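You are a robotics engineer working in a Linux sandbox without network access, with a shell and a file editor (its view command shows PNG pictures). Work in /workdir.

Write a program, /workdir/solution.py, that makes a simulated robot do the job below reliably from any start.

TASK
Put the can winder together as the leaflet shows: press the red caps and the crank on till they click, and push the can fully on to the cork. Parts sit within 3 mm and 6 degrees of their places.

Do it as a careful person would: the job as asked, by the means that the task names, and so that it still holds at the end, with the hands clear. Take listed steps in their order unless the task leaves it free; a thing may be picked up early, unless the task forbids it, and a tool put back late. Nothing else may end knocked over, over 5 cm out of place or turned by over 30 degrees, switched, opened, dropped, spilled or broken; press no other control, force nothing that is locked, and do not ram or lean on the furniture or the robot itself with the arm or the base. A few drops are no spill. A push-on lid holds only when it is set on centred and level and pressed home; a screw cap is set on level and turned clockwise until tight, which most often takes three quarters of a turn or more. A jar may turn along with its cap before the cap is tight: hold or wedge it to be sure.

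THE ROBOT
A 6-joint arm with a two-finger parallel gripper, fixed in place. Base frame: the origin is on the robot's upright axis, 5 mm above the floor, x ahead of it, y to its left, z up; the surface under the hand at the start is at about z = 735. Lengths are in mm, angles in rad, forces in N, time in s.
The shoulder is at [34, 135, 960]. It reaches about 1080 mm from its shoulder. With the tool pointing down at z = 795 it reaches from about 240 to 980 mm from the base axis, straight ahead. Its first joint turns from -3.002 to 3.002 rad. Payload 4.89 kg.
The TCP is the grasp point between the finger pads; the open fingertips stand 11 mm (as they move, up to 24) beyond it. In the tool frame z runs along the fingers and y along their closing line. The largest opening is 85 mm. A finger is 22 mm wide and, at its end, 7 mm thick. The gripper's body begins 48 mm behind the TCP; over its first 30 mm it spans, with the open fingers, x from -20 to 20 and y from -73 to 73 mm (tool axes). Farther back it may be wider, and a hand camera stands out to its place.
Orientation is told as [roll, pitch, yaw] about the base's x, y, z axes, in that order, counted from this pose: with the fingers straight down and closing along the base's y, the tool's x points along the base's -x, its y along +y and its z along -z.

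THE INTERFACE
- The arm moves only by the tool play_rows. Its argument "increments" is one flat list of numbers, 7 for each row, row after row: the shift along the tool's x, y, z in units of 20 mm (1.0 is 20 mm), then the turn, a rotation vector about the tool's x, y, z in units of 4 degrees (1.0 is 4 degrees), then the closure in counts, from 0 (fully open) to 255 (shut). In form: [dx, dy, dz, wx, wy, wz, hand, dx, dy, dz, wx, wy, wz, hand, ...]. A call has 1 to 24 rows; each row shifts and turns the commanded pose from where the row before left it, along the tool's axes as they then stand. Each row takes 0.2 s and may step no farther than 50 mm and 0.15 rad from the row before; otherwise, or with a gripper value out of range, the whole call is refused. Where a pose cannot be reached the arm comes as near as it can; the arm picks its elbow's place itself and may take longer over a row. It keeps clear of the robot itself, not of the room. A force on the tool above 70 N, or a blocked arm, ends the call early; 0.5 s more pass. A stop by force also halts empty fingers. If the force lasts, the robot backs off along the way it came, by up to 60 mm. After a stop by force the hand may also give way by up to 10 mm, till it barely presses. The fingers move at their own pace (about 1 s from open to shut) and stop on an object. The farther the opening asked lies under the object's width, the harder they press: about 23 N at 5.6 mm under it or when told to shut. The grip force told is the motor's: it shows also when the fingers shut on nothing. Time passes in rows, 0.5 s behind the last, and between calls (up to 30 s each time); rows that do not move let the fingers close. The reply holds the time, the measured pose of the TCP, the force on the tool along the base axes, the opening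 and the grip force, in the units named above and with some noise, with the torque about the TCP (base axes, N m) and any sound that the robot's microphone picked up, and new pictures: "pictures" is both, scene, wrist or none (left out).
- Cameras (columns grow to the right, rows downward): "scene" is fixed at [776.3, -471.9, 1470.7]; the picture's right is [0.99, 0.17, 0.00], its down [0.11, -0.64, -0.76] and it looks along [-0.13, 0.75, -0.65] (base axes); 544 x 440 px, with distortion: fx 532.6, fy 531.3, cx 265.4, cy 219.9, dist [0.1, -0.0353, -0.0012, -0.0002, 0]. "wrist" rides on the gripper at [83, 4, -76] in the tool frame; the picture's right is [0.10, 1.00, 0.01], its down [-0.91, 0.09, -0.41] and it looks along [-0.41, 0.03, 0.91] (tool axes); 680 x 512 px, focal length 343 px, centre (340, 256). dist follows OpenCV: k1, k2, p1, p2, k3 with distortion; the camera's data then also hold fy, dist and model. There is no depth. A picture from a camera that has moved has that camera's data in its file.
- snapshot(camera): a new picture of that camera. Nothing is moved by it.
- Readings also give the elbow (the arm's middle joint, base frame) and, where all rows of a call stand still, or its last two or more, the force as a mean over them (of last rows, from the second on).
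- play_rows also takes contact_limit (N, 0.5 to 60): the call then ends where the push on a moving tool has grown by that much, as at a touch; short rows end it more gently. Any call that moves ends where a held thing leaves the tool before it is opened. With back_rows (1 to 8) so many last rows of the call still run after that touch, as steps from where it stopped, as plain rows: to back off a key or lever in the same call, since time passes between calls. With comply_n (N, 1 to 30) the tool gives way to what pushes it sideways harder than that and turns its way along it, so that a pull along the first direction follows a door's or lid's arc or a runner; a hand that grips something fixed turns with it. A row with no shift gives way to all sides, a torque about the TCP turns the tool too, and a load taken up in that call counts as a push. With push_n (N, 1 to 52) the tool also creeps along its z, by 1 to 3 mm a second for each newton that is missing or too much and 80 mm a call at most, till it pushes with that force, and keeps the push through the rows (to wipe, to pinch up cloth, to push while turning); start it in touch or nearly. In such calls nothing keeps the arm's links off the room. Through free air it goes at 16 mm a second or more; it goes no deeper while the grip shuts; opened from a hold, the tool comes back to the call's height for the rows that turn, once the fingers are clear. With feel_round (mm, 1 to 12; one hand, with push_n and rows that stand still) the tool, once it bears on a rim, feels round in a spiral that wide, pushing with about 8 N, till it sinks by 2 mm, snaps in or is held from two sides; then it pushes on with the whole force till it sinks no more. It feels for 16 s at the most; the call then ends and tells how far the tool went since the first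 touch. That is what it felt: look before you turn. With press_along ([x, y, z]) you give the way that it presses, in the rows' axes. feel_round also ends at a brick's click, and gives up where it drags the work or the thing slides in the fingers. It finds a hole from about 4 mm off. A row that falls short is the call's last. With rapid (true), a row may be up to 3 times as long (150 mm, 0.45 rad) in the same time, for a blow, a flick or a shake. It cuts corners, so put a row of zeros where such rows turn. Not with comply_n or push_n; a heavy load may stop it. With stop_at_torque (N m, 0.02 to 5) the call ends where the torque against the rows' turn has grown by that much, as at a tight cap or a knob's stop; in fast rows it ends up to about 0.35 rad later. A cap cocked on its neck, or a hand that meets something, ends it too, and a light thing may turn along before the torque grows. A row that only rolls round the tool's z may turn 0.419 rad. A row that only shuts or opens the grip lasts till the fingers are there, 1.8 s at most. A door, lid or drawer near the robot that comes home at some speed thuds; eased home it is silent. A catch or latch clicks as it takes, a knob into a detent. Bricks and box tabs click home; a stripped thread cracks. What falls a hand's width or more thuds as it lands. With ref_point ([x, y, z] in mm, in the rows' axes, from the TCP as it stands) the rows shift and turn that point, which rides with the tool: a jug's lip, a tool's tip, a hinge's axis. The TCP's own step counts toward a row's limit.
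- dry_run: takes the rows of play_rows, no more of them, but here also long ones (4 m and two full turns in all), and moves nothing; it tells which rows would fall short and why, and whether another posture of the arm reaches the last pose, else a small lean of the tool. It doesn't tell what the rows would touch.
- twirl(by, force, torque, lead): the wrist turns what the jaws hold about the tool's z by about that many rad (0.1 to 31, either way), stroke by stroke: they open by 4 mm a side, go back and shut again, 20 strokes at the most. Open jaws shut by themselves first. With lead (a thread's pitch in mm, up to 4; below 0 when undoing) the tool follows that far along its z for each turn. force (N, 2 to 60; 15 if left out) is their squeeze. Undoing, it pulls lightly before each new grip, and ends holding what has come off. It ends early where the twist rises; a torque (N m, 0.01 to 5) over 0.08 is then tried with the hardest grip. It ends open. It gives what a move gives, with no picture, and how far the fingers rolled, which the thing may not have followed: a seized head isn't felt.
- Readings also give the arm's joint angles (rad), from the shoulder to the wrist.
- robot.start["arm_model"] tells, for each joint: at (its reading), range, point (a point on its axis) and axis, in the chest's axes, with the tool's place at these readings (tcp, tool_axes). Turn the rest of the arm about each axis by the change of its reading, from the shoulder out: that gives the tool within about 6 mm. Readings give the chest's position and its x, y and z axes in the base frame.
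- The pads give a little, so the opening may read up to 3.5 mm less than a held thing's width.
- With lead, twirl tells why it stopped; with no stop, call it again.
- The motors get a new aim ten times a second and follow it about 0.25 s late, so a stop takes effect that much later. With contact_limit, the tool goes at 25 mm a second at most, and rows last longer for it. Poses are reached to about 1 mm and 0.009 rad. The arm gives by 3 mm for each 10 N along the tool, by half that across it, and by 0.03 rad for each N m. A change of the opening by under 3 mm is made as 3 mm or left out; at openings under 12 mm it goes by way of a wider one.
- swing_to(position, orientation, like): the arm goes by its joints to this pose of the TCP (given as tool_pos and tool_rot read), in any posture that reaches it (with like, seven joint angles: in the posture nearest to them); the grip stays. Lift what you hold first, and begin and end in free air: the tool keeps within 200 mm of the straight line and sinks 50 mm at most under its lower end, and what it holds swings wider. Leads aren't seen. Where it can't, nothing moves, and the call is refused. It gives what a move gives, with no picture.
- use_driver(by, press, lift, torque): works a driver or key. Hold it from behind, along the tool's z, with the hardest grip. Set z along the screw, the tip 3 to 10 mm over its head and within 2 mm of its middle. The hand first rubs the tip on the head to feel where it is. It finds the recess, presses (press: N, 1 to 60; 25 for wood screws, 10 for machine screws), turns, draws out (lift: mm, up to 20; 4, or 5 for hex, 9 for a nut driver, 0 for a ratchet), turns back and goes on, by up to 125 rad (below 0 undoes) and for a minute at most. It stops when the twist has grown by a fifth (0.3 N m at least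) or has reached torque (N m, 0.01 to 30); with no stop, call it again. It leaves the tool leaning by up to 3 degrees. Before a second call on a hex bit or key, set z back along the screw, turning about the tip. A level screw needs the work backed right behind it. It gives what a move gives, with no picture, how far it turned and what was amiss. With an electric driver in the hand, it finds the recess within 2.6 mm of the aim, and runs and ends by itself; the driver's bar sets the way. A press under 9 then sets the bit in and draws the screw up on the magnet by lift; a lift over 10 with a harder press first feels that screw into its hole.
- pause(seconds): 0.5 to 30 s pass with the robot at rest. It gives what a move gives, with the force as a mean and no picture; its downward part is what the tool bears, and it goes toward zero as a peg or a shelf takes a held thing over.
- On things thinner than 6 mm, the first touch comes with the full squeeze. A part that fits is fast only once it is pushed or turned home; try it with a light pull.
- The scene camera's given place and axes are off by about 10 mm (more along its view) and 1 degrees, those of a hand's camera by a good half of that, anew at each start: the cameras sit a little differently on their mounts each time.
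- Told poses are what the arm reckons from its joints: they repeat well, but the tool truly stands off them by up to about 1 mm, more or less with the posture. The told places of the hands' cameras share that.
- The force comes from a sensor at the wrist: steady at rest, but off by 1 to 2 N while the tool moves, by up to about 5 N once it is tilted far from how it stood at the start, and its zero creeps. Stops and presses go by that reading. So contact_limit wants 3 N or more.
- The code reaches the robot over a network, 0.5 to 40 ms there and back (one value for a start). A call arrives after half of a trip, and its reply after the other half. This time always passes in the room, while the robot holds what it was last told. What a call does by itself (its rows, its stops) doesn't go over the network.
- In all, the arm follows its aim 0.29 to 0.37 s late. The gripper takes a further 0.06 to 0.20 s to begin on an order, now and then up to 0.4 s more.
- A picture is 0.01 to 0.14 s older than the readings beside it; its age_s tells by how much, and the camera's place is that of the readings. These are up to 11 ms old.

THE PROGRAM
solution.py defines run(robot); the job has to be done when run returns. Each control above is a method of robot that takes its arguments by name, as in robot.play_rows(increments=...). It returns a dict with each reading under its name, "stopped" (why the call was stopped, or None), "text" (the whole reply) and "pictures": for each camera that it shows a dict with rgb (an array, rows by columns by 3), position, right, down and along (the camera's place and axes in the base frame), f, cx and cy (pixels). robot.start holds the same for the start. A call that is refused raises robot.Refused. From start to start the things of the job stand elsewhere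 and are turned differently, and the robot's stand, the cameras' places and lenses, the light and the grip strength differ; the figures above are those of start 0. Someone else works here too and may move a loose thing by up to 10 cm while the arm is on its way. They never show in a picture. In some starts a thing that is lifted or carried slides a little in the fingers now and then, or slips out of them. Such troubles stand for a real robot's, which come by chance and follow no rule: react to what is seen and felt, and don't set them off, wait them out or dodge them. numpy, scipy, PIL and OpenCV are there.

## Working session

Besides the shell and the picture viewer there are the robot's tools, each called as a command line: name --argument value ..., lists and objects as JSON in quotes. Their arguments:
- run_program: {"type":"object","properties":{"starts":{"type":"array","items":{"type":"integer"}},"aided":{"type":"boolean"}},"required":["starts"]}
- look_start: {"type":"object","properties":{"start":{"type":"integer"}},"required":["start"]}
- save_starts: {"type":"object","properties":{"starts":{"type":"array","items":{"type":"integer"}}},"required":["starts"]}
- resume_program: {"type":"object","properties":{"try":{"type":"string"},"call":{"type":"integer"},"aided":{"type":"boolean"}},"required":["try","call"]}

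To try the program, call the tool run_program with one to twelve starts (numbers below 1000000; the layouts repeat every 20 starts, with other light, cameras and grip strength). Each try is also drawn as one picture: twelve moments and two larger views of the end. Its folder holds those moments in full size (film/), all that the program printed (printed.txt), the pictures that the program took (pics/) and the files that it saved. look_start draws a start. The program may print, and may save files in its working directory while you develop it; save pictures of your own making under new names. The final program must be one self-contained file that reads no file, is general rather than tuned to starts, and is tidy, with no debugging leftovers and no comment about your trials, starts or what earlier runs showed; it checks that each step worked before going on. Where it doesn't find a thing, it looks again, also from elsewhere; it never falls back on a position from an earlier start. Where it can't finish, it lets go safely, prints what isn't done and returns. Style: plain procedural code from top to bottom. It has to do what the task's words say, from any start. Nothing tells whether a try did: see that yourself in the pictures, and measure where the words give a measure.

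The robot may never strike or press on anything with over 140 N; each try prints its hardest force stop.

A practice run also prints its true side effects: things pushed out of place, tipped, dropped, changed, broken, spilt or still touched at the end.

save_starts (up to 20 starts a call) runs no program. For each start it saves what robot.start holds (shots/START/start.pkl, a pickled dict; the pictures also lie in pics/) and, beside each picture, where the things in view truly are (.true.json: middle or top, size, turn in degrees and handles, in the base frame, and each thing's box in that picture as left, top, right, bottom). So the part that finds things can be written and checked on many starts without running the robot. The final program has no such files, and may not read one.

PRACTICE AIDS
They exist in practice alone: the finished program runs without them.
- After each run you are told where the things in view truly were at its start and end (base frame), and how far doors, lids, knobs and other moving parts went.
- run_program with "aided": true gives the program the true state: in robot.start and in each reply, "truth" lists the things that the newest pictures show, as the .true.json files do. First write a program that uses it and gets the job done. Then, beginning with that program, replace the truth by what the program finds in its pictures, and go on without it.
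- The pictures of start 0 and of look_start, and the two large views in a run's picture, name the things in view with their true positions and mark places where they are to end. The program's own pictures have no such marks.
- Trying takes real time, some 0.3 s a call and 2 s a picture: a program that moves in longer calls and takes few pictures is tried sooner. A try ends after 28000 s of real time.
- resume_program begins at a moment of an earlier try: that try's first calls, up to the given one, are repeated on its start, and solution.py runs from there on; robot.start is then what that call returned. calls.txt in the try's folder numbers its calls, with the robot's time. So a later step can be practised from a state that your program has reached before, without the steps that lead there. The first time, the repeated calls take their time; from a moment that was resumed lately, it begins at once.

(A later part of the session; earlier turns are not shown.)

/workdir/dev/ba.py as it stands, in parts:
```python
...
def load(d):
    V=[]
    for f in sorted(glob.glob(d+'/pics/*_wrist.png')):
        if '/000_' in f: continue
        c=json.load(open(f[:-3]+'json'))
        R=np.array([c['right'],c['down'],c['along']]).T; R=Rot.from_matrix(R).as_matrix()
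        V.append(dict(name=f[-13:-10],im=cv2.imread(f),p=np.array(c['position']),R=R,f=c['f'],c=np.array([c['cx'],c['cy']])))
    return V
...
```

```bash
cd /workdir && python3 dev/brief.py 024; grep -h -E 'WAYOUT|ROUTE' runs/024_start152/log.txt | head -30; echo; grep -h -E 'WAYOUT|ROUTE' runs/024_start158/log.txt | head -30; echo; head -40 runs/024_start58/log.txt; ls runs/023_start158 runs/023_start158/pics | head -30; head -60 runs/023_start158/calls.txt
```

```text
024_start58 |pos WAYOUT40.@11 WAYOUT40.@11 SKEWED7@11 stop@11 WAYOUT43.@11 ROUTEsho@11 WAYOUT40.@15 ROUTEsho@16 LOSTpos@18 stop@24 h@32(7,10d) |pos LOSTpos@74 |spi |cap 20Ns |cap 24Ns |cra 2Ns |can 5N TU@255 |gui |spo |Non 
     pos 0,0,-1 pos 0,0,-1 spi -1,0,-1 cap 0,0,-1 cap 0,0,-1 cra -1,1,0 can -1,0,-1 gui -1,0,0 spo 0,0,0 >> OK
024_start72 |pos |pos |spi |cap 12Ns |cap 12Ns |cra 3Ns |can 5N TU@207 |gui |spo |Non 
     pos 1,0,0 pos 0,0,0 spi 0,0,0 cap 0,0,1 cap 1,0,1 cra 0,1,0 can 0,1,0 gui 0,0,1 spo 1,0,0 >> OK
024_start152 |pos |pos |spi |cap 41Ns |cap 22Ns |cra LOSTcra@160 2Ns TU@194 |can 6N TU@241 |gui |spo |Non 
     pos 1,0,-1 pos 0,0,-1 spi -1,0,0 cap 0,0,0 cap 1,0,0 cra -1,0,0 can -1,0,0 gui 0,1,0 spo 0,-1,0 >> OK
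024_start158 |pos |pos SKEWED7@34 SKEWED7@34 WAYOUT90.@34 SKEWED14@34 stop@34 WAYOUT40.@34 ROUTEsho@34 MISGRASP@40 WAYOUT40.@41 ROUTEsho@41 SKEWED7@46 SKEWED7@46 SKEWED14@46 stop@46NONE NUDGE[@46 SKEWED7@70 SKEWED7@70 WAYOUT40.@70 WAYOUT40.@70 WAYOUT40.@70 WAYOUT40.@70 WAYOUT40.@70 SKEWED14@70 stop@70 WAYOUT69.@70 ROUTEsho@70 MISGRASP@75 WAYOUT66.@76 ROUTEsho@76 WAYOUT84.@81 WAYOUT84.@81 WAYOUT83.@81 WAYOUT83.@81 SKEWED7@81 stop@81 WAYOUT94.@81 ROUTEsho@81 WAYOUT68.@89 ROUTEsho@90 |spi |cap 18Ns |cap 26Ns |cra 2Ns |can 5N TU@260 |gui |spo |Non 
     pos 0,0,0 pos -1,0,0 spi -1,0,0 cap -1,0,0 cap 0,0,0 cra -1,0,0 can -1,0,0 gui -1,0,1 spo 0,0,1 >> OK

[34] WAYOUT 90.0 [-22.5  -38.97   0.  ] 0.0 0.0
[34] WAYOUT 40.49 [-14.14 -14.14   0.  ] 0.0 0.7
[34] ROUTE shortfall 10.35 6.37
[41] WAYOUT 40.0 [-14.14 -14.14   0.  ] 0.0 0.0
[41] ROUTE shortfall 11.73 6.12
[70] WAYOUT 40.6 [-14.14 -14.14   0.  ] 0.73 0.73
[70] WAYOUT 40.6 [-14.14 -14.14   0.  ] 0.73 0.73
[70] WAYOUT 40.0 [-17.32 -10.     0.  ] 0.0 0.0
[70] WAYOUT 40.0 [-17.32 -10.     0.  ] 0.0 0.0
[70] WAYOUT 40.0 [-14.14 -14.14   0.  ] 0.0 0.0
[70] WAYOUT 69.78 [-10.   -17.32   0.  ] 4.73 4.73
[70] ROUTE shortfall 6.36 9.14
[76] WAYOUT 66.12 [-10.   -17.32   0.  ] 4.38 4.38
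[76] ROUTE shortfall 6.5 9.39
[81] WAYOUT 84.54 [-10.   -17.32   0.  ] 3.72 3.72
[81] WAYOUT 84.54 [-10.   -17.32   0.  ] 3.72 3.72
[81] WAYOUT 83.47 [-10.   -17.32   0.  ] 2.0 3.28
[81] WAYOUT 83.47 [-10.   -17.32   0.  ] 2.0 3.28
[81] WAYOUT 94.41 [-22.5  -38.97   0.  ] 1.71 1.71
[81] ROUTE shortfall 4.44 17.14
[89] WAYOUT 68.66 [-10.   -17.32   0.  ] 1.88 2.76
[90] ROUTE shortfall 12.25 1.55

[9] sighting 0.94 [ 617.27 -171.99  738.02] -91.3
[9] sighting 0.89 [ 617.   -176.63  739.72] -91.08
[9] sighting 0.96 [ 614.86 -166.6   739.21] -91.39
[9] sighting 0.97 [ 617.34 -171.72  741.85] -91.2
[9] sighting 0.95 [ 616.94 -172.09  739.24] -91.45
[9] sighting 0.97 [ 622.59 -171.38  740.56] -91.47
[9] sighting 0.93 [ 617.38 -167.82  737.8 ] -91.3
[9] calibrate 7 0.91 [-0.02  3.18 -0.81  6.01] [-0.29  0.05  0.17]
[9] leaflet 0.75 [0.61 5.23 0.29]
[9] search spindle 1 [0.78] [0.78]
[9] search can 1 [0.64] [0.74]
[9] search guide 3 [0.81 0.81 0.81] [0.81]
[9] search cap 3 [0.7 0.7 0.7] [0.7]
[9] search cap 3 [0.68 0.68 0.68] [0.68]
[9] search crank 3 [0.69 0.69 0.69] [0.69]
[9] search spool 1 [0.87] [0.87]
[9] search post 9 [0.85 0.85 0.67 0.38 0.36] [0.95]
[9] search post 9 [0.84 0.84 0.7  0.38 0.36] [0.84]
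[9] ===== post at the can's end
[11] search post 1 [0.86] [0.86]
[11] locate post 2 0.86 [1.4 0.3]
[11] stopover 0 1 1.41 None
[11] stopover 1 2 9.95 None
[11] stopover 2 3 8.11 None
[11] stopover 3 4 9.78 None
[11] WAYOUT 40.0 [-19.32  -5.18   0.  ] 0.0 0.0
[11] WAYOUT 40.0 [-19.32  -5.18   0.  ] 0.0 0.0
[11] SKEWED 7 0 5.13
[11] plan False (np.float64(5.131758943808295), np.float64(41.772124718369454))
[11] WAYOUT 43.04 [  0. -20.   0.] 1.74 1.74
[11] ROUTE shortfall 2.43 14.63
[12] pregrasp 0.85 [0.6 0. ]
[13] at grasp [ 0.29 -0.16 -0.44] [ 0.6 -0.1 -0.4]
[15] closed 42.9 41.77 29.8 [0.39 0.04 0.41]
[15] WAYOUT 40.0 [-19.32  -5.18   0.  ] 0.0 0.0
[16] ROUTE shortfall 0.11 8.67
[17] stopped stopped in row 4: the held thing left the tool; the commande
[18] LOST post None
[19] around
[22] search post 10 [0.82 0.82 0.7  0.39 0.39] [0.82]
runs/023_start158:
calls.txt
film
film.png
pics
printed.txt
solution.py

runs/023_start158/pics:
000_scene.json
000_scene.png
000_wrist.json
000_wrist.png
001_wrist.json
001_wrist.png
002_wrist.json
002_wrist.png
004_wrist.json
004_wrist.png
005_wrist.json
005_wrist.png
007_wrist.json
007_wrist.png
008_wrist.json
008_wrist.png
010_wrist.json
010_wrist.png
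011_wrist.json
011_wrist.png
013_wrist.json
1 3.4 s play_rows
2 6.0 s play_rows
3 8.7 s play_rows
4 12.2 s play_rows
5 15.6 s play_rows
6 17.9 s play_rows
7 21.2 s play_rows
8 24.9 s play_rows
9 27.6 s play_rows
10 50.7 s play_rows
11 54.0 s play_rows
12 55.0 s play_rows
13 55.9 s play_rows
14 69.6 s play_rows
15 73.5 s play_rows
16 74.6 s play_rows
17 79.4 s play_rows
18 80.3 s play_rows
19 81.6 s play_rows
20 87.3 s play_rows
21 88.6 s play_rows
22 89.5 s play_rows
23 90.4 s play_rows
24 91.4 s play_rows
25 92.3 s play_rows
26 93.3 s play_rows
27 94.3 s play_rows
28 95.2 s play_rows
29 96.1 s play_rows
30 97.0 s play_rows
31 103.8 s play_rows
32 107.2 s play_rows
33 116.9 s play_rows
34 119.8 s play_rows
35 122.7 s play_rows
36 133.7 s play_rows
37 136.6 s play_rows
38 138.9 s play_rows
39 141.8 s play_rows
40 174.3 s play_rows
41 177.7 s play_rows
42 187.5 s play_rows
43 190.4 s play_rows
44 193.3 s play_rows
45 208.7 s play_rows
46 211.6 s play_rows
47 214.0 s play_rows
48 216.9 s play_rows
49 235.1 s play_rows
50 239.1 s play_rows
51 239.9 s play_rows
52 254.1 s play_rows
53 254.9 s play_rows
54 257.9 s play_rows
55 260.6 s play_rows
56 266.2 s play_rows
57 271.7 s play_rows
58 277.2 s play_rows
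59 281.9 s play_rows
60 286.6 s play_rows
```

View /workdir/runs/023_start158/film.png

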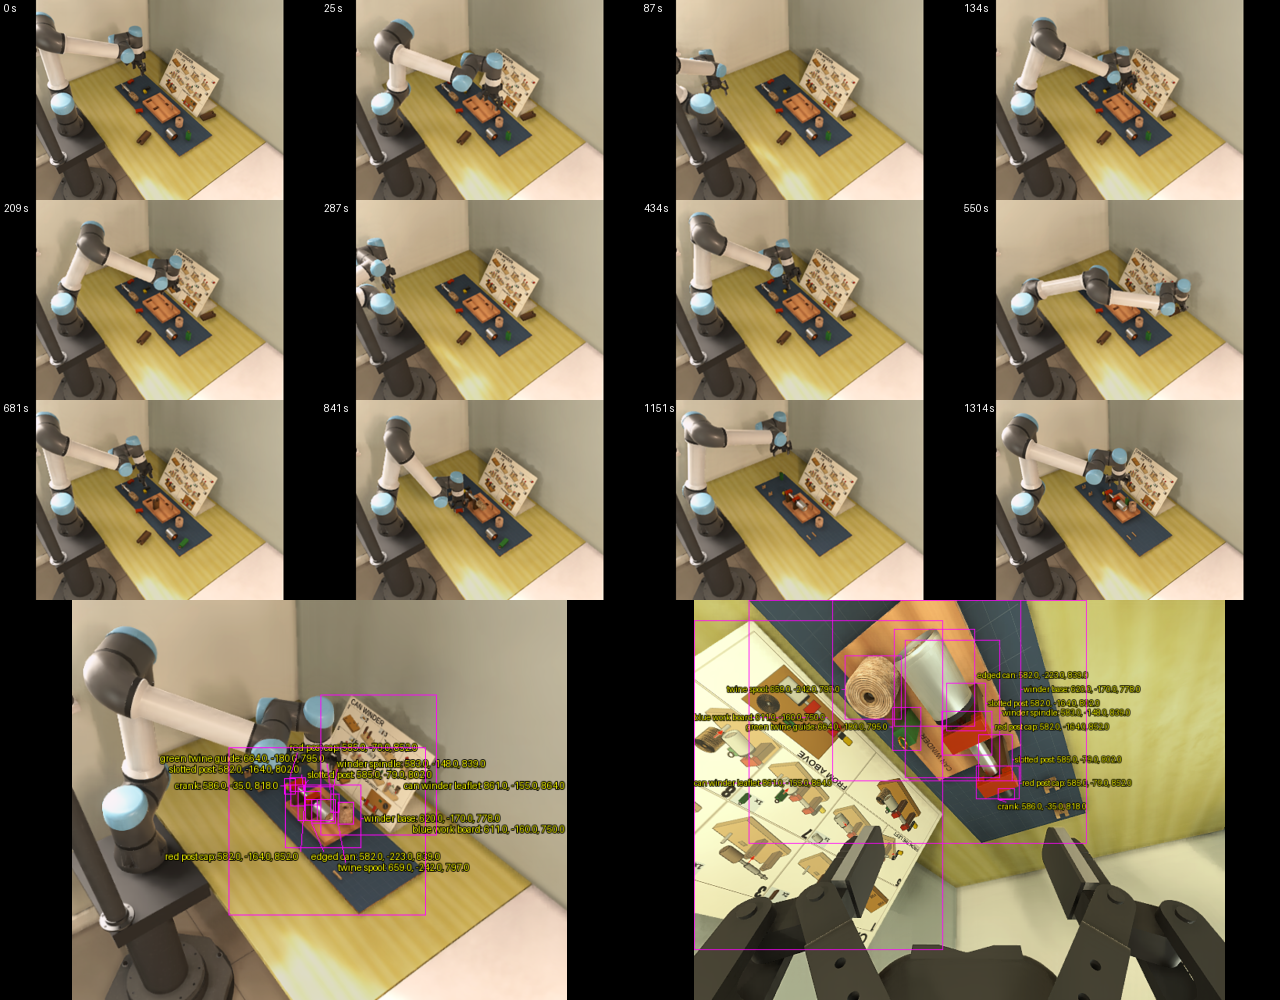

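```bash
cd /workdir && ls runs/023_start158/film; ls runs/023_start158/pics/*.png | xargs -n1 basename | tr '\n' ' ' | sed 's/_wrist.png//g'; echo; cat dev/pics.py; sed -n 60,200p runs/023_start158/calls.txt | awk '{printf "%s:%s ",$1,$2}'; echo; sed -n '/can.s end/,/===== spindle/p' runs/024_start158/log.txt | grep -v -E 'push|WAYOUT' | head -120
```

```text
00_0s.png
01_25s.png
02_87s.png
03_134s.png
04_209s.png
05_287s.png
06_434s.png
07_550s.png
08_681s.png
09_841s.png
10_1151s.png
11_1314s.png
000_scene.png 000 001 002 004 005 007 008 010 011 013 016 018 020 023 028 029 031 033 035 037 039 041 042 044 045 047 048 049 051 052 053 055 057 058 060 061 062 064 065 066 067 070 073 075 081 084 085 087 088 089 090 092 093 095 096 097 098 100 101 102 103 105 106 107 108 109 111 112 113 114 115 116 117 119 130 131 132 133 134 141 142 143 144 145 146 153 154 159 160 161 163 164 165 174 175 195 196 230 232 233 234 235 236 243 246 248 249 250 251 252 261 262 276 277 278 279 280 281 287 288 298 299 300 301 302 303 309 310 322 323 324 325 326 327 337 338 353 354 355 356 357 359 365 366 385 387 388 389 390 391 401 402 425 426 427 441 442 443 444 445 446 456 457 462 464 465 466 467 468 478 479 480 481 486 487 488 489 490 492 500 501 514 515 516 517 518 519 526 527 540 541 542 
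import sys,cv2
sys.path.insert(0,'/workdir/dev'); from mont import *
ims=[]
for n in sys.argv[4:]:
    im=cv2.resize(load(f'/workdir/runs/{sys.argv[1]}/pics/{int(n):03d}_wrist.png'),None,fx=float(sys.argv[3]),fy=float(sys.argv[3]),interpolation=cv2.INTER_AREA)
    cv2.putText(im,n,(3,14),0,0.5,(0,255,255),1); ims.append(im)
mont(ims,int(sys.argv[2]),'/workdir/view/a.png')
60:286.6 61:287.5 62:288.4 63:302.7 64:306.0 65:315.3 66:318.0 67:321.0 68:336.9 69:340.2 70:343.3 71:346.2 72:349.2 73:368.6 74:371.5 75:373.7 76:376.6 77:409.3 78:412.6 79:424.8 80:427.3 81:430.0 82:433.6 83:436.9 84:439.2 85:442.5 86:446.2 87:448.9 88:454.6 89:457.1 90:469.2 91:470.3 92:471.4 93:472.5 94:473.6 95:476.3 96:478.2 97:479.5 98:482.1 99:483.6 100:486.9 101:489.8 102:492.4 103:496.1 104:498.7 105:511.9 106:514.5 107:518.6 108:520.6 109:522.1 110:525.1 111:528.0 112:530.9 113:535.4 114:538.2 115:549.8 116:551.0 117:553.6 118:556.1 119:557.4 120:559.1 121:563.5 122:564.8 123:568.5 124:570.5 125:572.2 126:573.7 127:575.9 128:578.8 129:581.7 130:584.5 131:587.8 132:591.6 133:592.8 134:593.8 135:594.9 136:596.0 137:598.5 138:600.7 139:602.2 140:603.9 141:608.4 142:609.8 143:612.5 144:613.6 145:614.7 146:615.8 147:617.2 148:618.5 149:619.8 150:621.1 151:622.4 152:623.7 153:625.0 154:626.3 155:627.6 156:628.9 157:630.2 158:631.5 159:632.8 160:633.9 161:635.4 162:636.7 163:639.4 164:640.5 165:641.6 166:642.7 167:643.8 168:645.2 169:646.5 170:647.6 171:648.7 172:649.8 173:650.9 174:652.0 175:653.1 176:654.6 177:656.0 178:657.2 179:658.5 180:659.8 181:661.1 182:662.4 183:663.7 184:665.0 185:666.1 186:667.2 187:668.3 188:670.6 189:671.9 190:673.2 191:674.5 192:675.6 193:676.9 194:678.3 195:680.9 196:683.6 197:686.3 198:689.0 199:692.4 200:697.8 
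[9] ===== post at the can's end
[11] search post 1 [0.8] [0.8]
[11] locate post 2 0.8 [0.4 0. ]
[11] plan True (np.float64(9.796179455658292), np.float64(41.771422797705995))
[13] pregrasp 0.85 [0.1 0.1]
[15] at grasp [-0.29 -0.41 -0.4 ] [0.8 1.3 1.1]
[17] closed 41.6 41.77 47.3 [1.31 1.47 1.18]
[20] hold 0.49 0.8 [ 0.06 -0.12  0.35] [ 0.05 -0.07 -0.04]
[20] base 0.94 1 [-0.01  0.32  0.07] 0.05
[32] base 0.9 1 [ 0.15 -0.31 -0.03] -0.07
[32] check post at the can's end 0.86 0.99 [ 0.28  0.34 -0.49] [-0.15 -0.01 -0.81]
[32] FINAL pos 0,0,0 pos 85,0,0 spi -242,-58,-76 cap 23,-97,-104 cap -63,-97,-104 cra -75,64,-67 can 171,-51,-76 gui 295,-67,-11 spo 113,-34,-28
[32] askew? [0.27] 0 0.0
[32] ===== post at the crank's end
[34] search post 1 [0.85] [0.85]
[34] locate post 2 0.85 [1.2 0. ]
[34] stopover 0 1 1.44 None
[34] stopover 1 2 10.01 None
[34] stopover 2 3 8.1 None
[34] stopover 3 4 9.78 None
[34] SKEWED 7 0 None
[34] SKEWED 7 12 None
[34] SKEWED 14 20 6.21
[34] plan False (np.float64(6.21152070469997), np.float64(41.771422797705995))
[34] ROUTE shortfall 10.35 6.37
[35] pregrasp 0.88 [0.8 0. ]
[37] at grasp [0.3  0.11 0.05] [1.4 0.5 0.6]
[39] closed 36.1 41.77 18.8 [-0.16  0.16  8.65]
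[40] MISGRASP
[41] around
[41] ROUTE shortfall 11.73 6.12
[44] search post 10 [0.81 0.81 0.72 0.4  0.35] [0.81]
[46] search post 1 [0.84] [0.84]
[46] locate post 2 0.84 [0.7 0.1]
[46] stopover 0 1 1.44 None
[46] stopover 1 2 10.01 None
[46] stopover 2 3 8.1 None
[46] stopover 3 4 9.78 None
[46] SKEWED 7 0 None
[46] SKEWED 7 12 None
[46] SKEWED 14 20 None
[46] plan False None
[46] NUDGE [ 61.82 -16.56   0.  ]
[65] around
[68] search post 10 [0.88 0.88 0.76 0.36 0.35] [0.88]
[70] search post 1 [0.84] [0.84]
[70] locate post 2 0.84 [0.7 0.1]
[70] stopover 0 1 1.44 None
[70] stopover 1 2 10.01 None
[70] stopover 2 3 8.1 None
[70] stopover 3 4 9.78 None
[70] SKEWED 7 0 None
[70] SKEWED 7 12 None
[70] SKEWED 14 20 5.79
[70] plan False (np.float64(5.789109769661409), np.float64(41.771422797705995))
[70] ROUTE shortfall 6.36 9.14
[71] pregrasp 0.86 [0.4 0. ]
[73] at grasp [ 0.37 -0.03  0.08] [1.4 1.4 1.7]
[74] closed 55.2 41.77 48.5 [1.59 1.61 3.07]
[75] MISGRASP
[76] around
[76] ROUTE shortfall 6.5 9.39
[79] search post 1 [0.87] [0.87]
[81] search post 1 [0.84] [0.84]
[81] locate post 2 0.84 [0.8 0.2]
[81] stopover 0 1 1.44 None
[81] stopover 1 2 10.01 None
[81] stopover 2 3 8.1 None
[81] stopover 3 4 9.78 None
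[81] SKEWED 7 0 8.58
[81] plan False (np.float64(8.576163072437119), np.float64(41.771422797705995))
[81] ROUTE shortfall 4.44 17.14
[82] pregrasp 0.83 [0.5 0.1]
[87] at grasp [0.55 0.15 0.3 ] [ 0.4 -0.5  0.8]
[89] closed 42.8 41.77 37.2 [ 0.29 -0.59  0.97]
[90] ROUTE shortfall 12.25 1.55
[92] hold 0.47 0.76 [ 0.11 -0.01  0.76] [ 0.05 -0.02  0.3 ]
[92] base 0.4 5 [ 86.73 -51.76   0.01] 5.92
[94] stopped stopped in row 8: the force on the tool changed by as much a
[96] around
[99] search post 1 [0.85] [0.85]
[101] search post 1 [0.76] [0.76]
[101] locate post 2 0.76 [0.1 0. ]
[101] plan True (np.float64(10.014015415008137), np.float64(41.771422797705995))
[102] pregrasp 0.73 [0.4 0. ]
[103] at grasp [-0.26  0.15 -0.1 ] [ 2.5 -0.9 -0.2]
[105] closed 41.6 41.77 46.6 [ 2.48 -0.79 -0.2 ]
[108] hold 0.38 0.71 [-0.25 -0.28 -0.16] [ 0.06  0.2  -0.02]
[108] base 0.94 1 [0.1  0.35 0.  ] 0.07
[122] base 0.9 1 [-0.23 -0.27 -0.04] -0.04
[122] check post at the crank's end 0.82 0.99 [ 0.84  0.21 -0.19] [-0.04 -0.2   0.05]
[122] check post at the can's end 0.84 0.99 [ 0.71  0.37 -0.43] [-0.11 -0.27 -0.73]
[122] FINAL pos 0,0,0 pos 0,0,0 spi -242,-58,-76 cap 23,-97,-104 cap -63,-97,-104 cra -75,64,-67 can 171,-51,-76 gui 295,-67,-11 spo 113,-34,-28
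[122] askew? [0.21 0.46] 0 0.0
[122] ===== spindle
[148] check post at the can's end 0.79 0.84 [ 0.32  0.36 -0.55] [-0.07 -0.01 -0.53]
[148] FINAL pos 1,0,0 pos 0,0,0 spi 0,-1,0 cap 23,-97,-104 cap -63,-97,-104 cra -75,64,-67 can 171,-51,-76 gui 295,-67,-11 spo 113,-34,-28
[148] askew? [0.32 0.4 ] -0.02 0.0
[148] ===== cap at the crank's end
[150] search cap 1 [0.73] [0.73]
[150] locate cap 2 0.73 [0.4 0.2]
[150] plan True (np.float64(4.361194678738971), np.float64(48.22700632098783))
[151] pregrasp 0.76 [0.7 0. ]
[153] at grasp [0.09 0.27 0.16] [0.2 1.  0.9]
[155] closed 48.3 48.23 46.6 [0.42 1.02 1.12]
[158] hold 0.58 0.71 [ 0.   -0.15  0.25] [ 0.09  0.09 -0.11]
[158] base 0.95 1 [0.08 0.04 0.03] 0.02
[172] base 0.89 1 [-0.08 -0.21 -0.16] -0.0
[172] check cap at the crank's end 0.75 0.94 [0.47 0.7  0.1 ] [0.53 0.27 0.82]
[172] check spindle 0.76 0.78 [ 0.25  0.6  -0.32] [-0.13 -0.15 -0.16]
[172] check post at the crank's end 0.77 0.64 [0.78 0.64 0.  ] [-0.01 -0.1   0.1 ]
[172] check post at the can's end 0.79 0.83 [ 0.7   0.53 -0.55] [-0.01 -0.07 -0.65]
[172] FINAL pos 1,0,0 pos 0,0,0 spi 0,-1,0 cap 0,0,0 cap -85,0,0 cra -75,64,-67 can 171,-51,-76 gui 295,-67,-11 spo 113,-34,-28
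[172] askew? [0.56 0.6 ] 0.25 0.0
[172] ===== cap at the can's end
[174] search cap 1 [0.73] [0.73]
[174] locate cap 2 0.73 [0.5 0.3]
[174] plan True (np.float64(4.753645783938703), np.float64(48.22700632098783))
[175] pregrasp 0.74 [0.4 0.1]
[176] at grasp [-0.03  0.27 -0.31] [0.4 0.3 0.2]
```

```bash
cd /workdir && python3 dev/pics.py 023_start158 6 0.38 013 016 018 020 023 028 029 031 033 035 037 039 041 042 044 045 047 048 049 051 052 053 055 057 058 060 061 062 064 065 && cp view/a.png view/b.png && python3 dev/pics.py 023_start158 6 0.38 066 067 070 073 075 081 084 085 087 088 089 090 092 093 095 096 097 098 100 101 102 103 105 106 107 108 109 111 112 113 114 115 116 117 119 130
```

```text
(no output)
```

View /workdir/view/b.png

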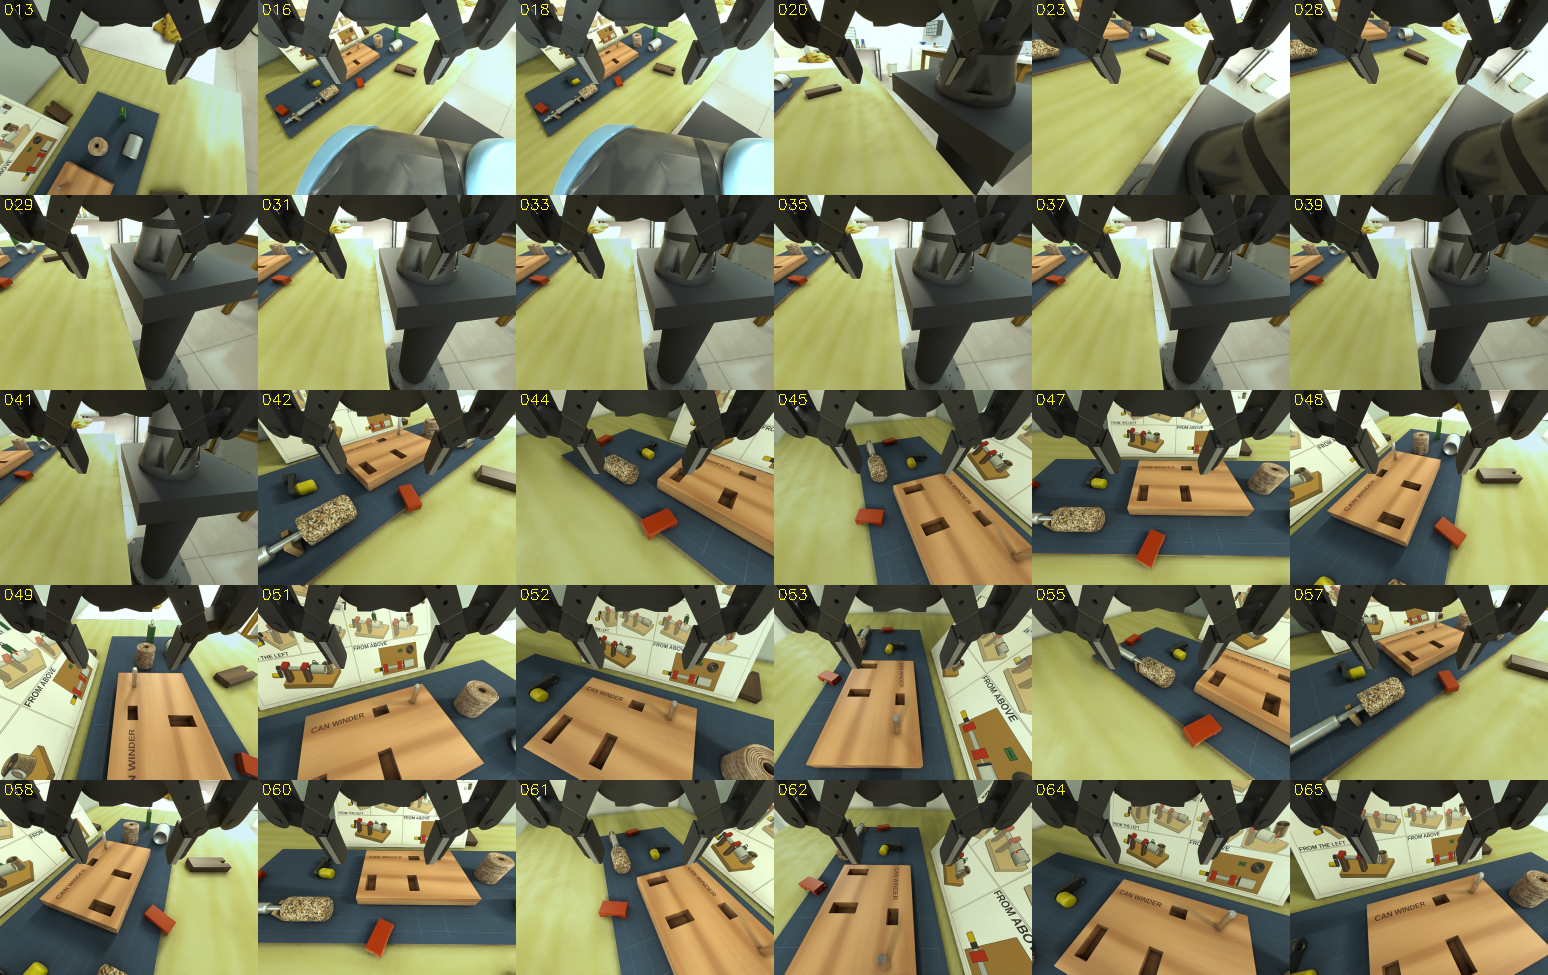

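View /workdir/view/a.png

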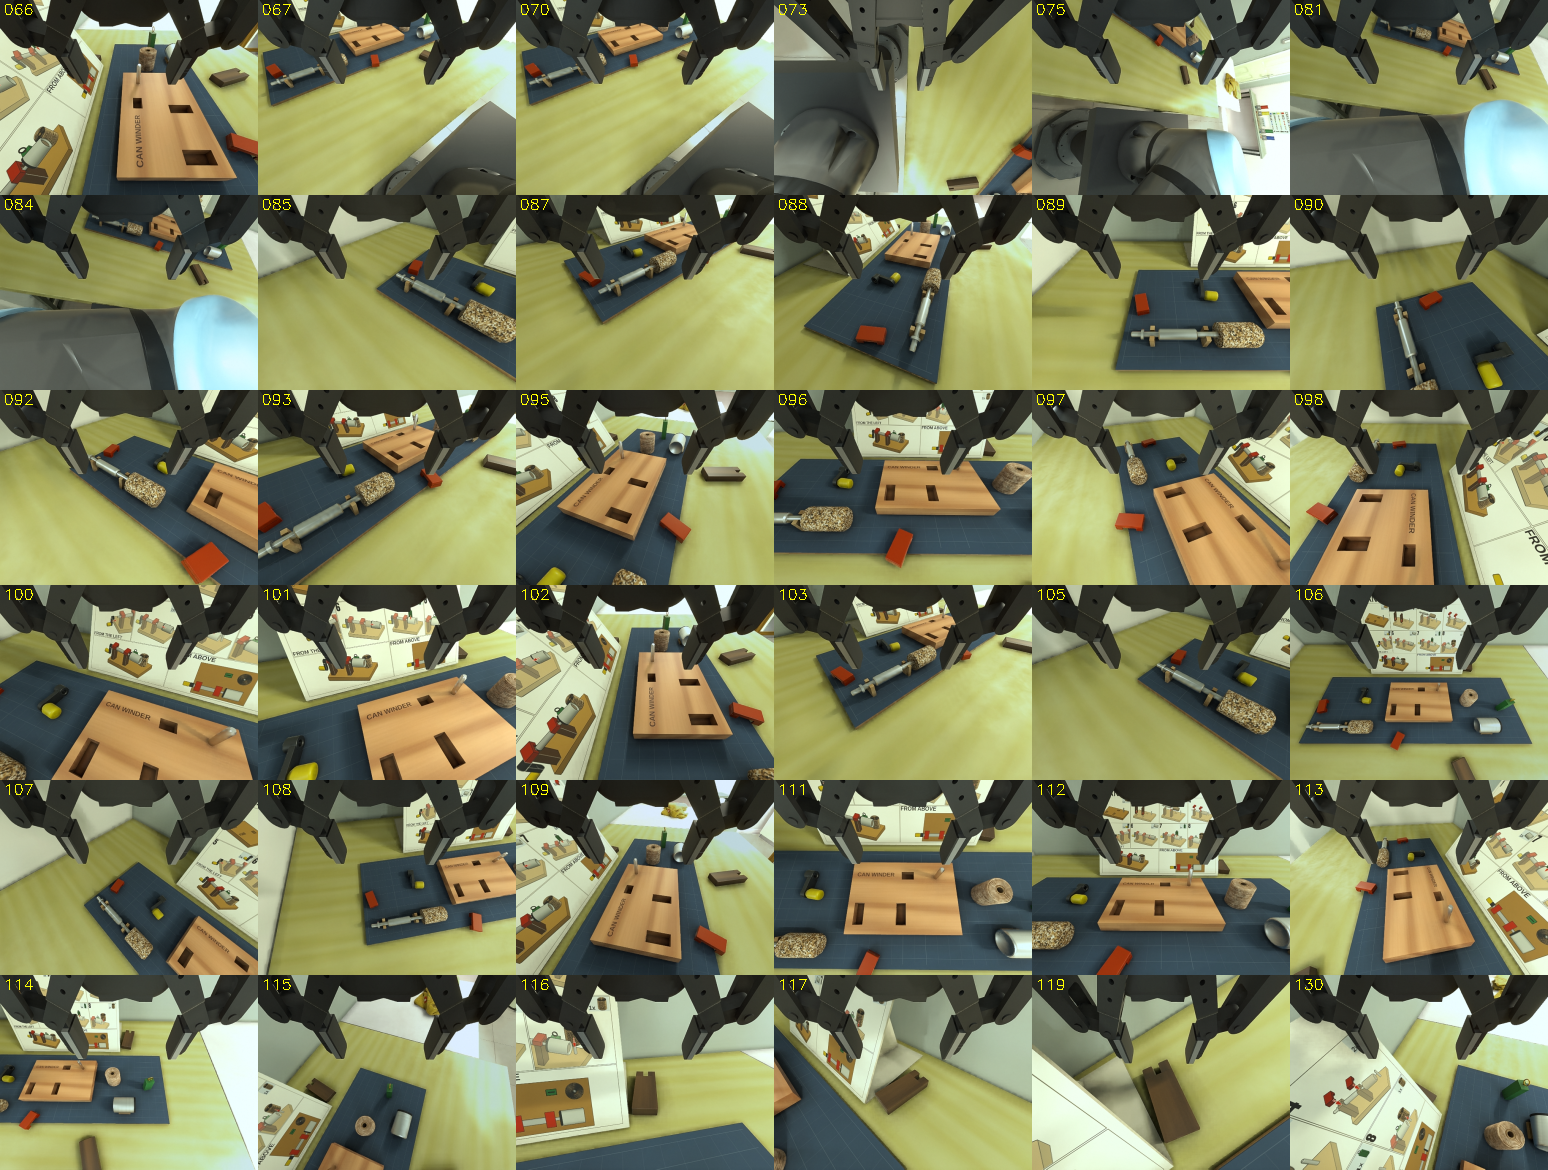

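```bash
cd /workdir && cat src/65_find.py; python3 dev/pics.py 023_start158 5 0.42 130 131 132 133 134 141 142 143 144 145 146 153 154 159 160 161 163 164 165 174
```

```text
# ---------------------------------------------------------------- finding the parts

SURE, PLAUSIBLE = 0.62, 0.42


def ramp(values, low, high):
    return np.clip((values - low) / (high - low), 0, 1)


def hues(tones):
    """Redness, yellowness and lightness, on scales that shading hardly shifts the first two along."""
    red, green, blue = np.moveaxis(np.log(tones + 8), -1, 0)
    return np.array([red - green, green - blue, green])


def tint_of(job, kind, view):
    """How much each pixel looks like a part of this kind, from 0 to 1."""
    if ("tint", kind) in view:
        return view["tint", kind]
    colour = hues(cv2.GaussianBlur(view["tones"], (0, 0), 1))
    red, yellow, light = colour - job.board_hues[:, None, None]
    fine = np.log(view["tones"][..., 1] + 8)
    grain = cv2.medianBlur(cv2.blur(abs(fine - cv2.medianBlur(fine, 5)), (5, 5)), 5)
    grain /= np.median(grain) + 0.001
    warm = ramp(red, 0.15, 0.27) * ramp(red, 0.85, 0.7)
    off_table = norm((colour - job.table_hues[:, None, None]) * [[[1]], [[1]], [[0.25]]], axis=0)
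    steel = ramp(red, 0.04, 0.1) * ramp(red, 0.4, 0.3) * ramp(yellow, 0.5, 0.38) * ramp(off_table, 0.04, 0.1)
    if kind == "cap":
        tint = ramp(red, 0.6, 0.8)
    elif kind == "guide":
        tint = ramp(yellow - red, 0.35, 0.55) * ramp(red, 0.1, 0)
    elif kind == "crank":
        black = ramp(red, 0.04, 0.1) * ramp(red, 0.35, 0.27) * ramp(light, 0.5, 0.2)
        tint = np.maximum(ramp(yellow - 0.4 * red, 0.42, 0.65) * ramp(red, 0, 0.1), 0.6 * black)
    elif kind == "post":
        tint = warm * ramp(job.table_hues[2] - colour[2], 0.1, 0.5)
    elif kind == "can":
        tint = np.maximum(steel, ramp(red, 0.6, 0.8) * ramp(yellow, 0.6, 0.9)).clip(0.2)
    else:
        tint = warm * (0.3 + 0.7 * ramp(grain, 1.2, 2.5))
        if kind == "spindle":
            tint = np.maximum(tint, 0.6 * steel)
    view["tint", kind] = tint.astype(np.float32)
    return view["tint", kind]


def surface_height(job, points):
    """Height of what a loose thing would lie on at these points: the base, the board or the table."""
    on_base = (abs(apply(inverse(job.base.pose), points)[..., :2]) < job.base.shape["high"][:2]).all(-1)
    return ground_height(job, points) + on_base * SLAB_TOP * job.scale


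def uprighted(T, up, about):
    """T tipped about a point so that its direction `up` points straight up."""
    now = T[:3, :3] @ unit(np.array(up, float))
    axis = np.cross(now, Z) if now[2] > -0.9999 else X
    return nudged(T, np.r_[0, 0, 0, unit(axis) * angle_between(now, Z)], about)


def resting_pose(job, part, up, yaw=0.0):
    """The part at rest on the plane z = 0, its marker over the origin."""
    T = turn(Z * yaw) @ uprighted(np.eye(4), up, np.zeros(3))
    x, y, _ = apply(T, np.array(KINDS[part.kind]["marker"]) * job.scale)
    return shifted(T, (-x, -y, -apply(T, part.shape["corners"])[:, 2].min()))


def turnings(job, part, up):
    """All the ways round that the part can rest with that side up."""
    kind = KINDS[part.kind]
    span = 2 * np.pi / (kind["order"] if abs(unit(np.array(up)) @ kind["axis"]) > 0.999 else 1)
    radius = np.hypot(*apply(resting_pose(job, part, up), part.shape["corners"])[:, :2].T).max()
    return [resting_pose(job, part, up, yaw) for yaw in np.arange(0, span, 7 / radius)]


def likely_spots(job, part, up, views, near, radius):
    """Spots on the surface over which the views agree on seeing the part's colour, the likeliest first."""
    cells = apply(job.board, grid(np.arange(-600, 680, 6), np.arange(-420, 380, 6)))
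    cells[..., 2] = surface_height(job, cells)
    marker = apply(resting_pose(job, part, up), np.array(KINDS[part.kind]["marker"]) * job.scale)
    votes, counts = 0, 0.7
    for view in views:
        free = np.ones(view["clear"].shape, np.float32)
        for shape, T in bodies(job, but=[part, job.base, job.work_board]):
            for corners in shape["solids"]:
                if apply(inverse(view["camera"]) @ T, corners)[:, 2].min() > 10:
                    cv2.fillConvexPoly(free, cv2.convexHull(pixels(view, apply(T, corners)).astype(np.int32)), 0)
        uv = pixels(view, cells + marker)
        seen = in_sight(view, uv) * sample(free, uv)
        votes, counts = votes + seen * sample(tint_of(job, part.kind, view), uv), counts + seen
    on_base = cells[..., 2] > job.board[2, 3] + 1
    votes = (votes / counts * np.where(on_base, 0.7, 1)).astype(np.float32)
    votes = cv2.GaussianBlur(votes, (0, 0), 1.5) - 0.8 * cv2.GaussianBlur(votes, (0, 0), 7)
    peaks = (votes == cv2.dilate(votes, np.ones((7, 7)))) & (votes > 0.08) & ~under_leaflet(job, cells)
    peaks &= norm((cells - near)[..., :2], axis=2) < radius
    return cells[peaks][np.argsort(-votes[peaks])]


def under_leaflet(job, points):
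    local, shape = apply(inverse(job.leaflet.pose), points)[..., :2], job.leaflet.shape
    return ((local > shape["low"][:2] + 10) & (local < shape["high"][:2] - 10)).all(-1)


def overlaps(job, part, T):
    """Whether the part at this pose would be inside another thing, or behind the leaflet."""
    points = apply(T, part.shape["middle"] + 0.8 * (part.shape["skin"][::3] - part.shape["middle"]))
    if under_leaflet(job, points.mean(0)):
        return True
    for shape, placed in bodies(job, but=[part]):
        local = apply(inverse(placed), points)
        if norm(local - shape["middle"], axis=1).min() < shape["radius"]:
            if np.any([outside(planes, local) < 0 for planes in shape["planes"]], axis=0).mean() > 0.2:
                return True
    return False


def colour_share(job, part, T, views):
    """How much of the part, if it were at this pose, would have the right colour."""
    points = apply(T, part.shape["skin"][::4])
    values = []
    for view in views:
        uv = pixels(view, points)
        values.extend(sample(tint_of(job, part.kind, view), uv[None])[0][in_sight(view, uv)])
    return np.sum(values) / (len(values) + 1)


def fit_loose(job, part, T, views):
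    """Fits a loose part near the pose T. Gives how well it fits, and the pose."""
    others = bodies(job, but=[part, job.work_board])
    T, _ = fit_pose(part.shape, T, views, (8, 8, 4, 0.1, 0.1, 0.2), (7, 5, 4), others)
    T, quality = fit_pose(part.shape, T, views, (4, 4, 3, 0.1, 0.1, 0.1), (4, 3, 2), others)
    if overlaps(job, part, T):
        return 0.0, T
    return quality * ramp(colour_share(job, part, T, views), -0.1, 0.35), T


def improved(job, part, quality, T, views):
    """Tilts and shifts a fitted part about, for as long as that leads to a better fit."""
    steps = np.diag([8, 8, 8, *[min(0.3, 10 / part.shape["radius"])] * 3])
    for _ in range(5):
        sizes = (1, -1) if quality > SURE else (1, -1, 2, -2)
        fits = [fit_loose(job, part, T @ nudged(np.eye(4), size * step, part.shape["middle"]), views)
                for size in sizes for step in steps]
        best = max(fits, key=lambda fit: fit[0])
        if best[0] < quality + 0.02:
            break
        quality, T = best
    return quality, T


def band_lightness(job, T, views):
    """How light the can's wall is next to its mouth, if it is at this pose; there it has a black band."""
    ring = circle(X, 3.2, 25) * job.scale
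    values = []
    for view in views:
        facing = (unit(apply(inverse(T), view["camera"][:3, 3]) - ring) * unit(ring * [0, 1, 1])).sum(1) > 0.3
        uv = pixels(view, apply(T, ring))
        values.extend(sample(view["tones"], uv[None])[0, facing & in_sight(view, uv), 1])
    return np.mean(values or [255])


def settled(job, part, quality, T, views):
    """Decides which way round a found part is, and levels its pose if it lies flat."""
    shape, kind = part.shape, KINDS[part.kind]
    flipped = T @ nudged(np.eye(4), np.r_[0, 0, 0, np.roll(kind["axis"], 1) * np.pi], shape["middle"])
    fits = [(quality, T), fit_loose(job, part, flipped, views)]
    quality, T = max(fits, key=lambda fit: -band_lightness(job, fit[1], views) if part.kind == "can" else fit[0])
    if part.kind == "spool" and T[2, 2] < 0:
        T = T @ nudged(np.eye(4), np.r_[0, 0, 0, X * np.pi], shape["middle"])
    if kind["order"] > 2:
        side = np.roll(kind["axis"], 2 if kind["axis"] is X else 1)
        upward = T[2, :3]
        T = T @ turn(kind["axis"] * np.arctan2(upward @ np.cross(kind["axis"], side), upward @ side))
    up = max((X, Y, Z, -X, -Y, -Z), key=lambda axis: T[2, :3] @ axis)
    if angle_between(T[2, :3], up) < (2 if part.kind == "spindle" else 5) * DEG:
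        T, _ = fit_pose(shape, uprighted(T, up, apply(T, shape["middle"])), views, (3, 3, 3, 1e-4, 1e-4, 0.05),
                        (3, 2), bodies(job, but=[part, job.work_board]))
    return quality, T


def showing(views, point):
    """The views that have the point in sight, the nearest first."""
    return sorted((view for view in views if in_sight(view, pixels(view, point))),
                  key=lambda view: norm(view["camera"][:3, 3] - point))


def trial_poses(job, part, views, near, radius, depth, comb):
    """Sets of poses at which the part may be, the likeliest set first, each with how far off it may be and the
    colour cue to go by. Last, if asked to, this combs the surface without regard to colour."""
    kind = KINDS[part.kind]

    def tint(view):
        return tint_of(job, part.kind, view)

    cradle = {"spindle": SPINDLE_CRADLE, "can": np.subtract(CAN_CRADLE, kind["marker"])}.get(part.kind)
    if cradle is not None:
        yield [job.board @ pose(np.array(cradle) * job.scale)], 20, tint
    spots = [(rank + order, spot, up) for order, up in enumerate(kind["ups"])
             for rank, spot in enumerate(likely_spots(job, part, up, views, near, radius)[:depth])]
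    for _, spot, up in sorted(spots, key=lambda entry: entry[0]):
        slack = 0.75 * part.shape["radius"] if part.kind in ("post", "guide") and up[2] == 0 else 20
        yield [shifted(T, spot) for T in turnings(job, part, up)], slack, tint
    tiles = apply(job.base.pose, grid(np.arange(-560, 641, 80), np.arange(-360, 281, 80))).reshape(-1, 3)
    tiles[:, 2] = surface_height(job, tiles)
    for tile in sorted(tiles, key=lambda tile: norm(tile - near)) if comb else ():
        if norm(tile - near) < radius and len(showing(views, tile)) > 1 and not under_leaflet(job, tile):
            yield [shifted(T, tile) for up in kind["ups"] for T in turnings(job, part, up)], 56, None


def search(job, part, views, near, radius=np.inf, depth=5, comb=False):
    """Seeks a loose part in the views, within a radius about a place.

    Gives the finds, the best first: how sure each is, and its pose."""
    shape, others = part.shape, bodies(job, but=[part, job.work_board])
    found = [] if part.pose is None else [fit_loose(job, part, part.pose, views)]
    for poses, slack, tint in trial_poses(job, part, views, near, radius, depth, comb):
        if any(quality >= SURE for quality, _ in found):
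            break
        nearest = showing(views, apply(poses[0], shape["middle"]))
        placings = best_placings(shape, poses, slack, nearest[:4], others, tint, keep=3)
        found += [fit_loose(job, part, T, nearest[:6]) for T in placings]
    finds = []
    for quality, T in sorted(found, key=lambda fit: -fit[0])[:5]:
        if quality > 0.2 and all(quality < SURE for quality, _ in finds):
            nearest = showing(views, apply(T, shape["middle"]))[:5]
            finds.append(settled(job, part, *improved(job, part, quality, T, nearest), nearest))
    DEBUG('search', part.kind, len(found), np.round(sorted(f[0] for f in found)[::-1][:5], 2), np.round([f[0] for f in finds], 2))
    return sorted(finds, key=lambda fit: -fit[0]) or [(0.0, None)]
```

View /workdir/view/a.png

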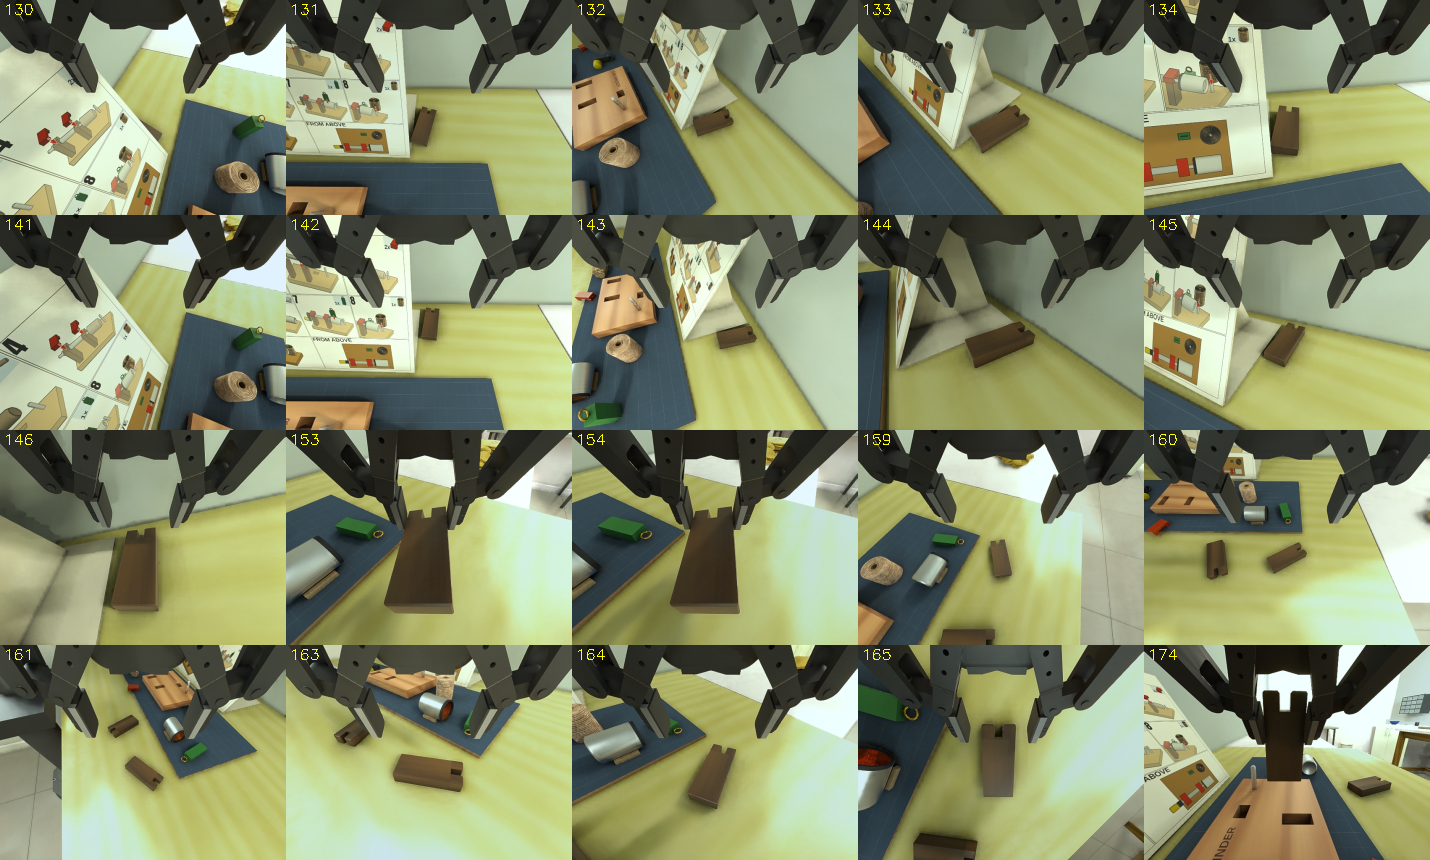

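```bash
cd /workdir && cat runs/023_start158/pics/016_wrist.json; echo; cat > dev/replay.py <<'E'
from env import *
from PIL import Image
def pic(run,n,cam='wrist'):
    d=json.load(open(f'/workdir/runs/{run}/pics/{n:03d}_{cam}.json')); d=d.get('camera',d) if isinstance(d.get('camera'),dict) else d
    d['rgb']=np.array(Image.open(f'/workdir/runs/{run}/pics/{n:03d}_{cam}.png').convert('RGB')); return d
def numbers(run): return sorted(int(f.split('/')[-1][:3]) for f in glob.glob(f'/workdir/runs/{run}/pics/*_wrist.png'))
if __name__=='__main__':
    run=sys.argv[1]
    for n in numbers(run)[:45]:
        d=pic(run,n); print(n,np.round(d['position']),np.round(d['along'],2))
E
cd dev; python3 replay.py 023_start158
```

```text
{"position": [171.1, 57.7, 1134.5], "right": [0.7311, 0.6816, 0.0301], "down": [0.5604, -0.6251, 0.5434], "along": [0.3891, -0.3803, -0.839], "f": 302.1, "cx": 340.0, "cy": 256.0, "age_s": 0.044}
0 [ 482.   -4. 1073.] [ 0.5   0.02 -0.87]
1 [ 408. -175. 1167.] [ 0.55  0.01 -0.84]
2 [ 464.   18. 1110.] [ 0.38  0.4  -0.83]
4 [ 484.  153. 1114.] [ 0.4  -0.05 -0.92]
5 [557.   1. 984.] [ 0.14 -0.73 -0.66]
7 [ 553. -172.  989.] [ 0.32  0.02 -0.95]
8 [ 384. -174.  952.] [ 0.85  0.02 -0.53]
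10 [ 563. -342.  985.] [ 0.11  0.74 -0.66]
11 [ 416. -415. 1142.] [ 0.48  0.02 -0.88]
13 [ 526. -357. 1141.] [ 0.18 -0.45 -0.88]
16 [ 171.   58. 1134.] [ 0.39 -0.38 -0.84]
18 [ 170.   59. 1135.] [ 0.39 -0.37 -0.84]
20 [299. 145. 895.] [-0.39 -0.81 -0.44]
23 [182. 109. 954.] [ 0.22 -0.69 -0.69]
28 [182. 109. 955.] [ 0.22 -0.69 -0.69]
29 [224. 251. 906.] [-0.21 -0.78 -0.59]
31 [201. 261. 928.] [-0.11 -0.8  -0.59]
33 [201. 260. 929.] [-0.11 -0.8  -0.59]
35 [201. 260. 929.] [-0.11 -0.8  -0.59]
37 [201. 260. 929.] [-0.11 -0.8  -0.59]
39 [201. 260. 929.] [-0.11 -0.8  -0.59]
41 [201. 260. 929.] [-0.11 -0.8  -0.59]
42 [419.  15. 901.] [ 0.53 -0.45 -0.72]
44 [ 413. -129.  901.] [ 0.54  0.44 -0.72]
45 [ 504. -219.  935.] [ 0.24  0.66 -0.72]
47 [ 435. -112.  936.] [ 0.69  0.   -0.72]
48 [512.  -9. 935.] [ 0.24 -0.66 -0.72]
49 [673. -83. 942.] [-0.   -0.7  -0.72]
51 [ 565. -152.  942.] [ 0.65 -0.24 -0.72]
52 [ 563. -229.  942.] [ 0.65  0.24 -0.72]
53 [ 663. -306.  942.] [ 0.01  0.7  -0.72]
55 [400. -91. 909.] [ 0.53  0.45 -0.72]
57 [406.  52. 909.] [ 0.53 -0.45 -0.72]
58 [512.  -4. 936.] [ 0.23 -0.66 -0.72]
60 [ 433. -106.  936.] [ 0.7  -0.   -0.72]
61 [ 502. -214.  936.] [ 0.24  0.66 -0.72]
62 [ 676. -258.  934.] [ 0.    0.7  -0.72]
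64 [ 574. -180.  934.] [ 0.65  0.24 -0.72]
65 [ 577. -103.  934.] [ 0.65 -0.24 -0.72]
66 [686. -34. 934.] [-0.01 -0.7  -0.72]
67 [ 195.   76. 1006.] [ 0.45 -0.36 -0.82]
70 [ 195.   75. 1006.] [ 0.45 -0.35 -0.82]
73 [184. 170. 929.] [-0.04 -0.51 -0.86]
75 [ 127.  195. 1067.] [ 0.23 -0.66 -0.72]
81 [  71.  106. 1078.] [ 0.43 -0.21 -0.88]
```

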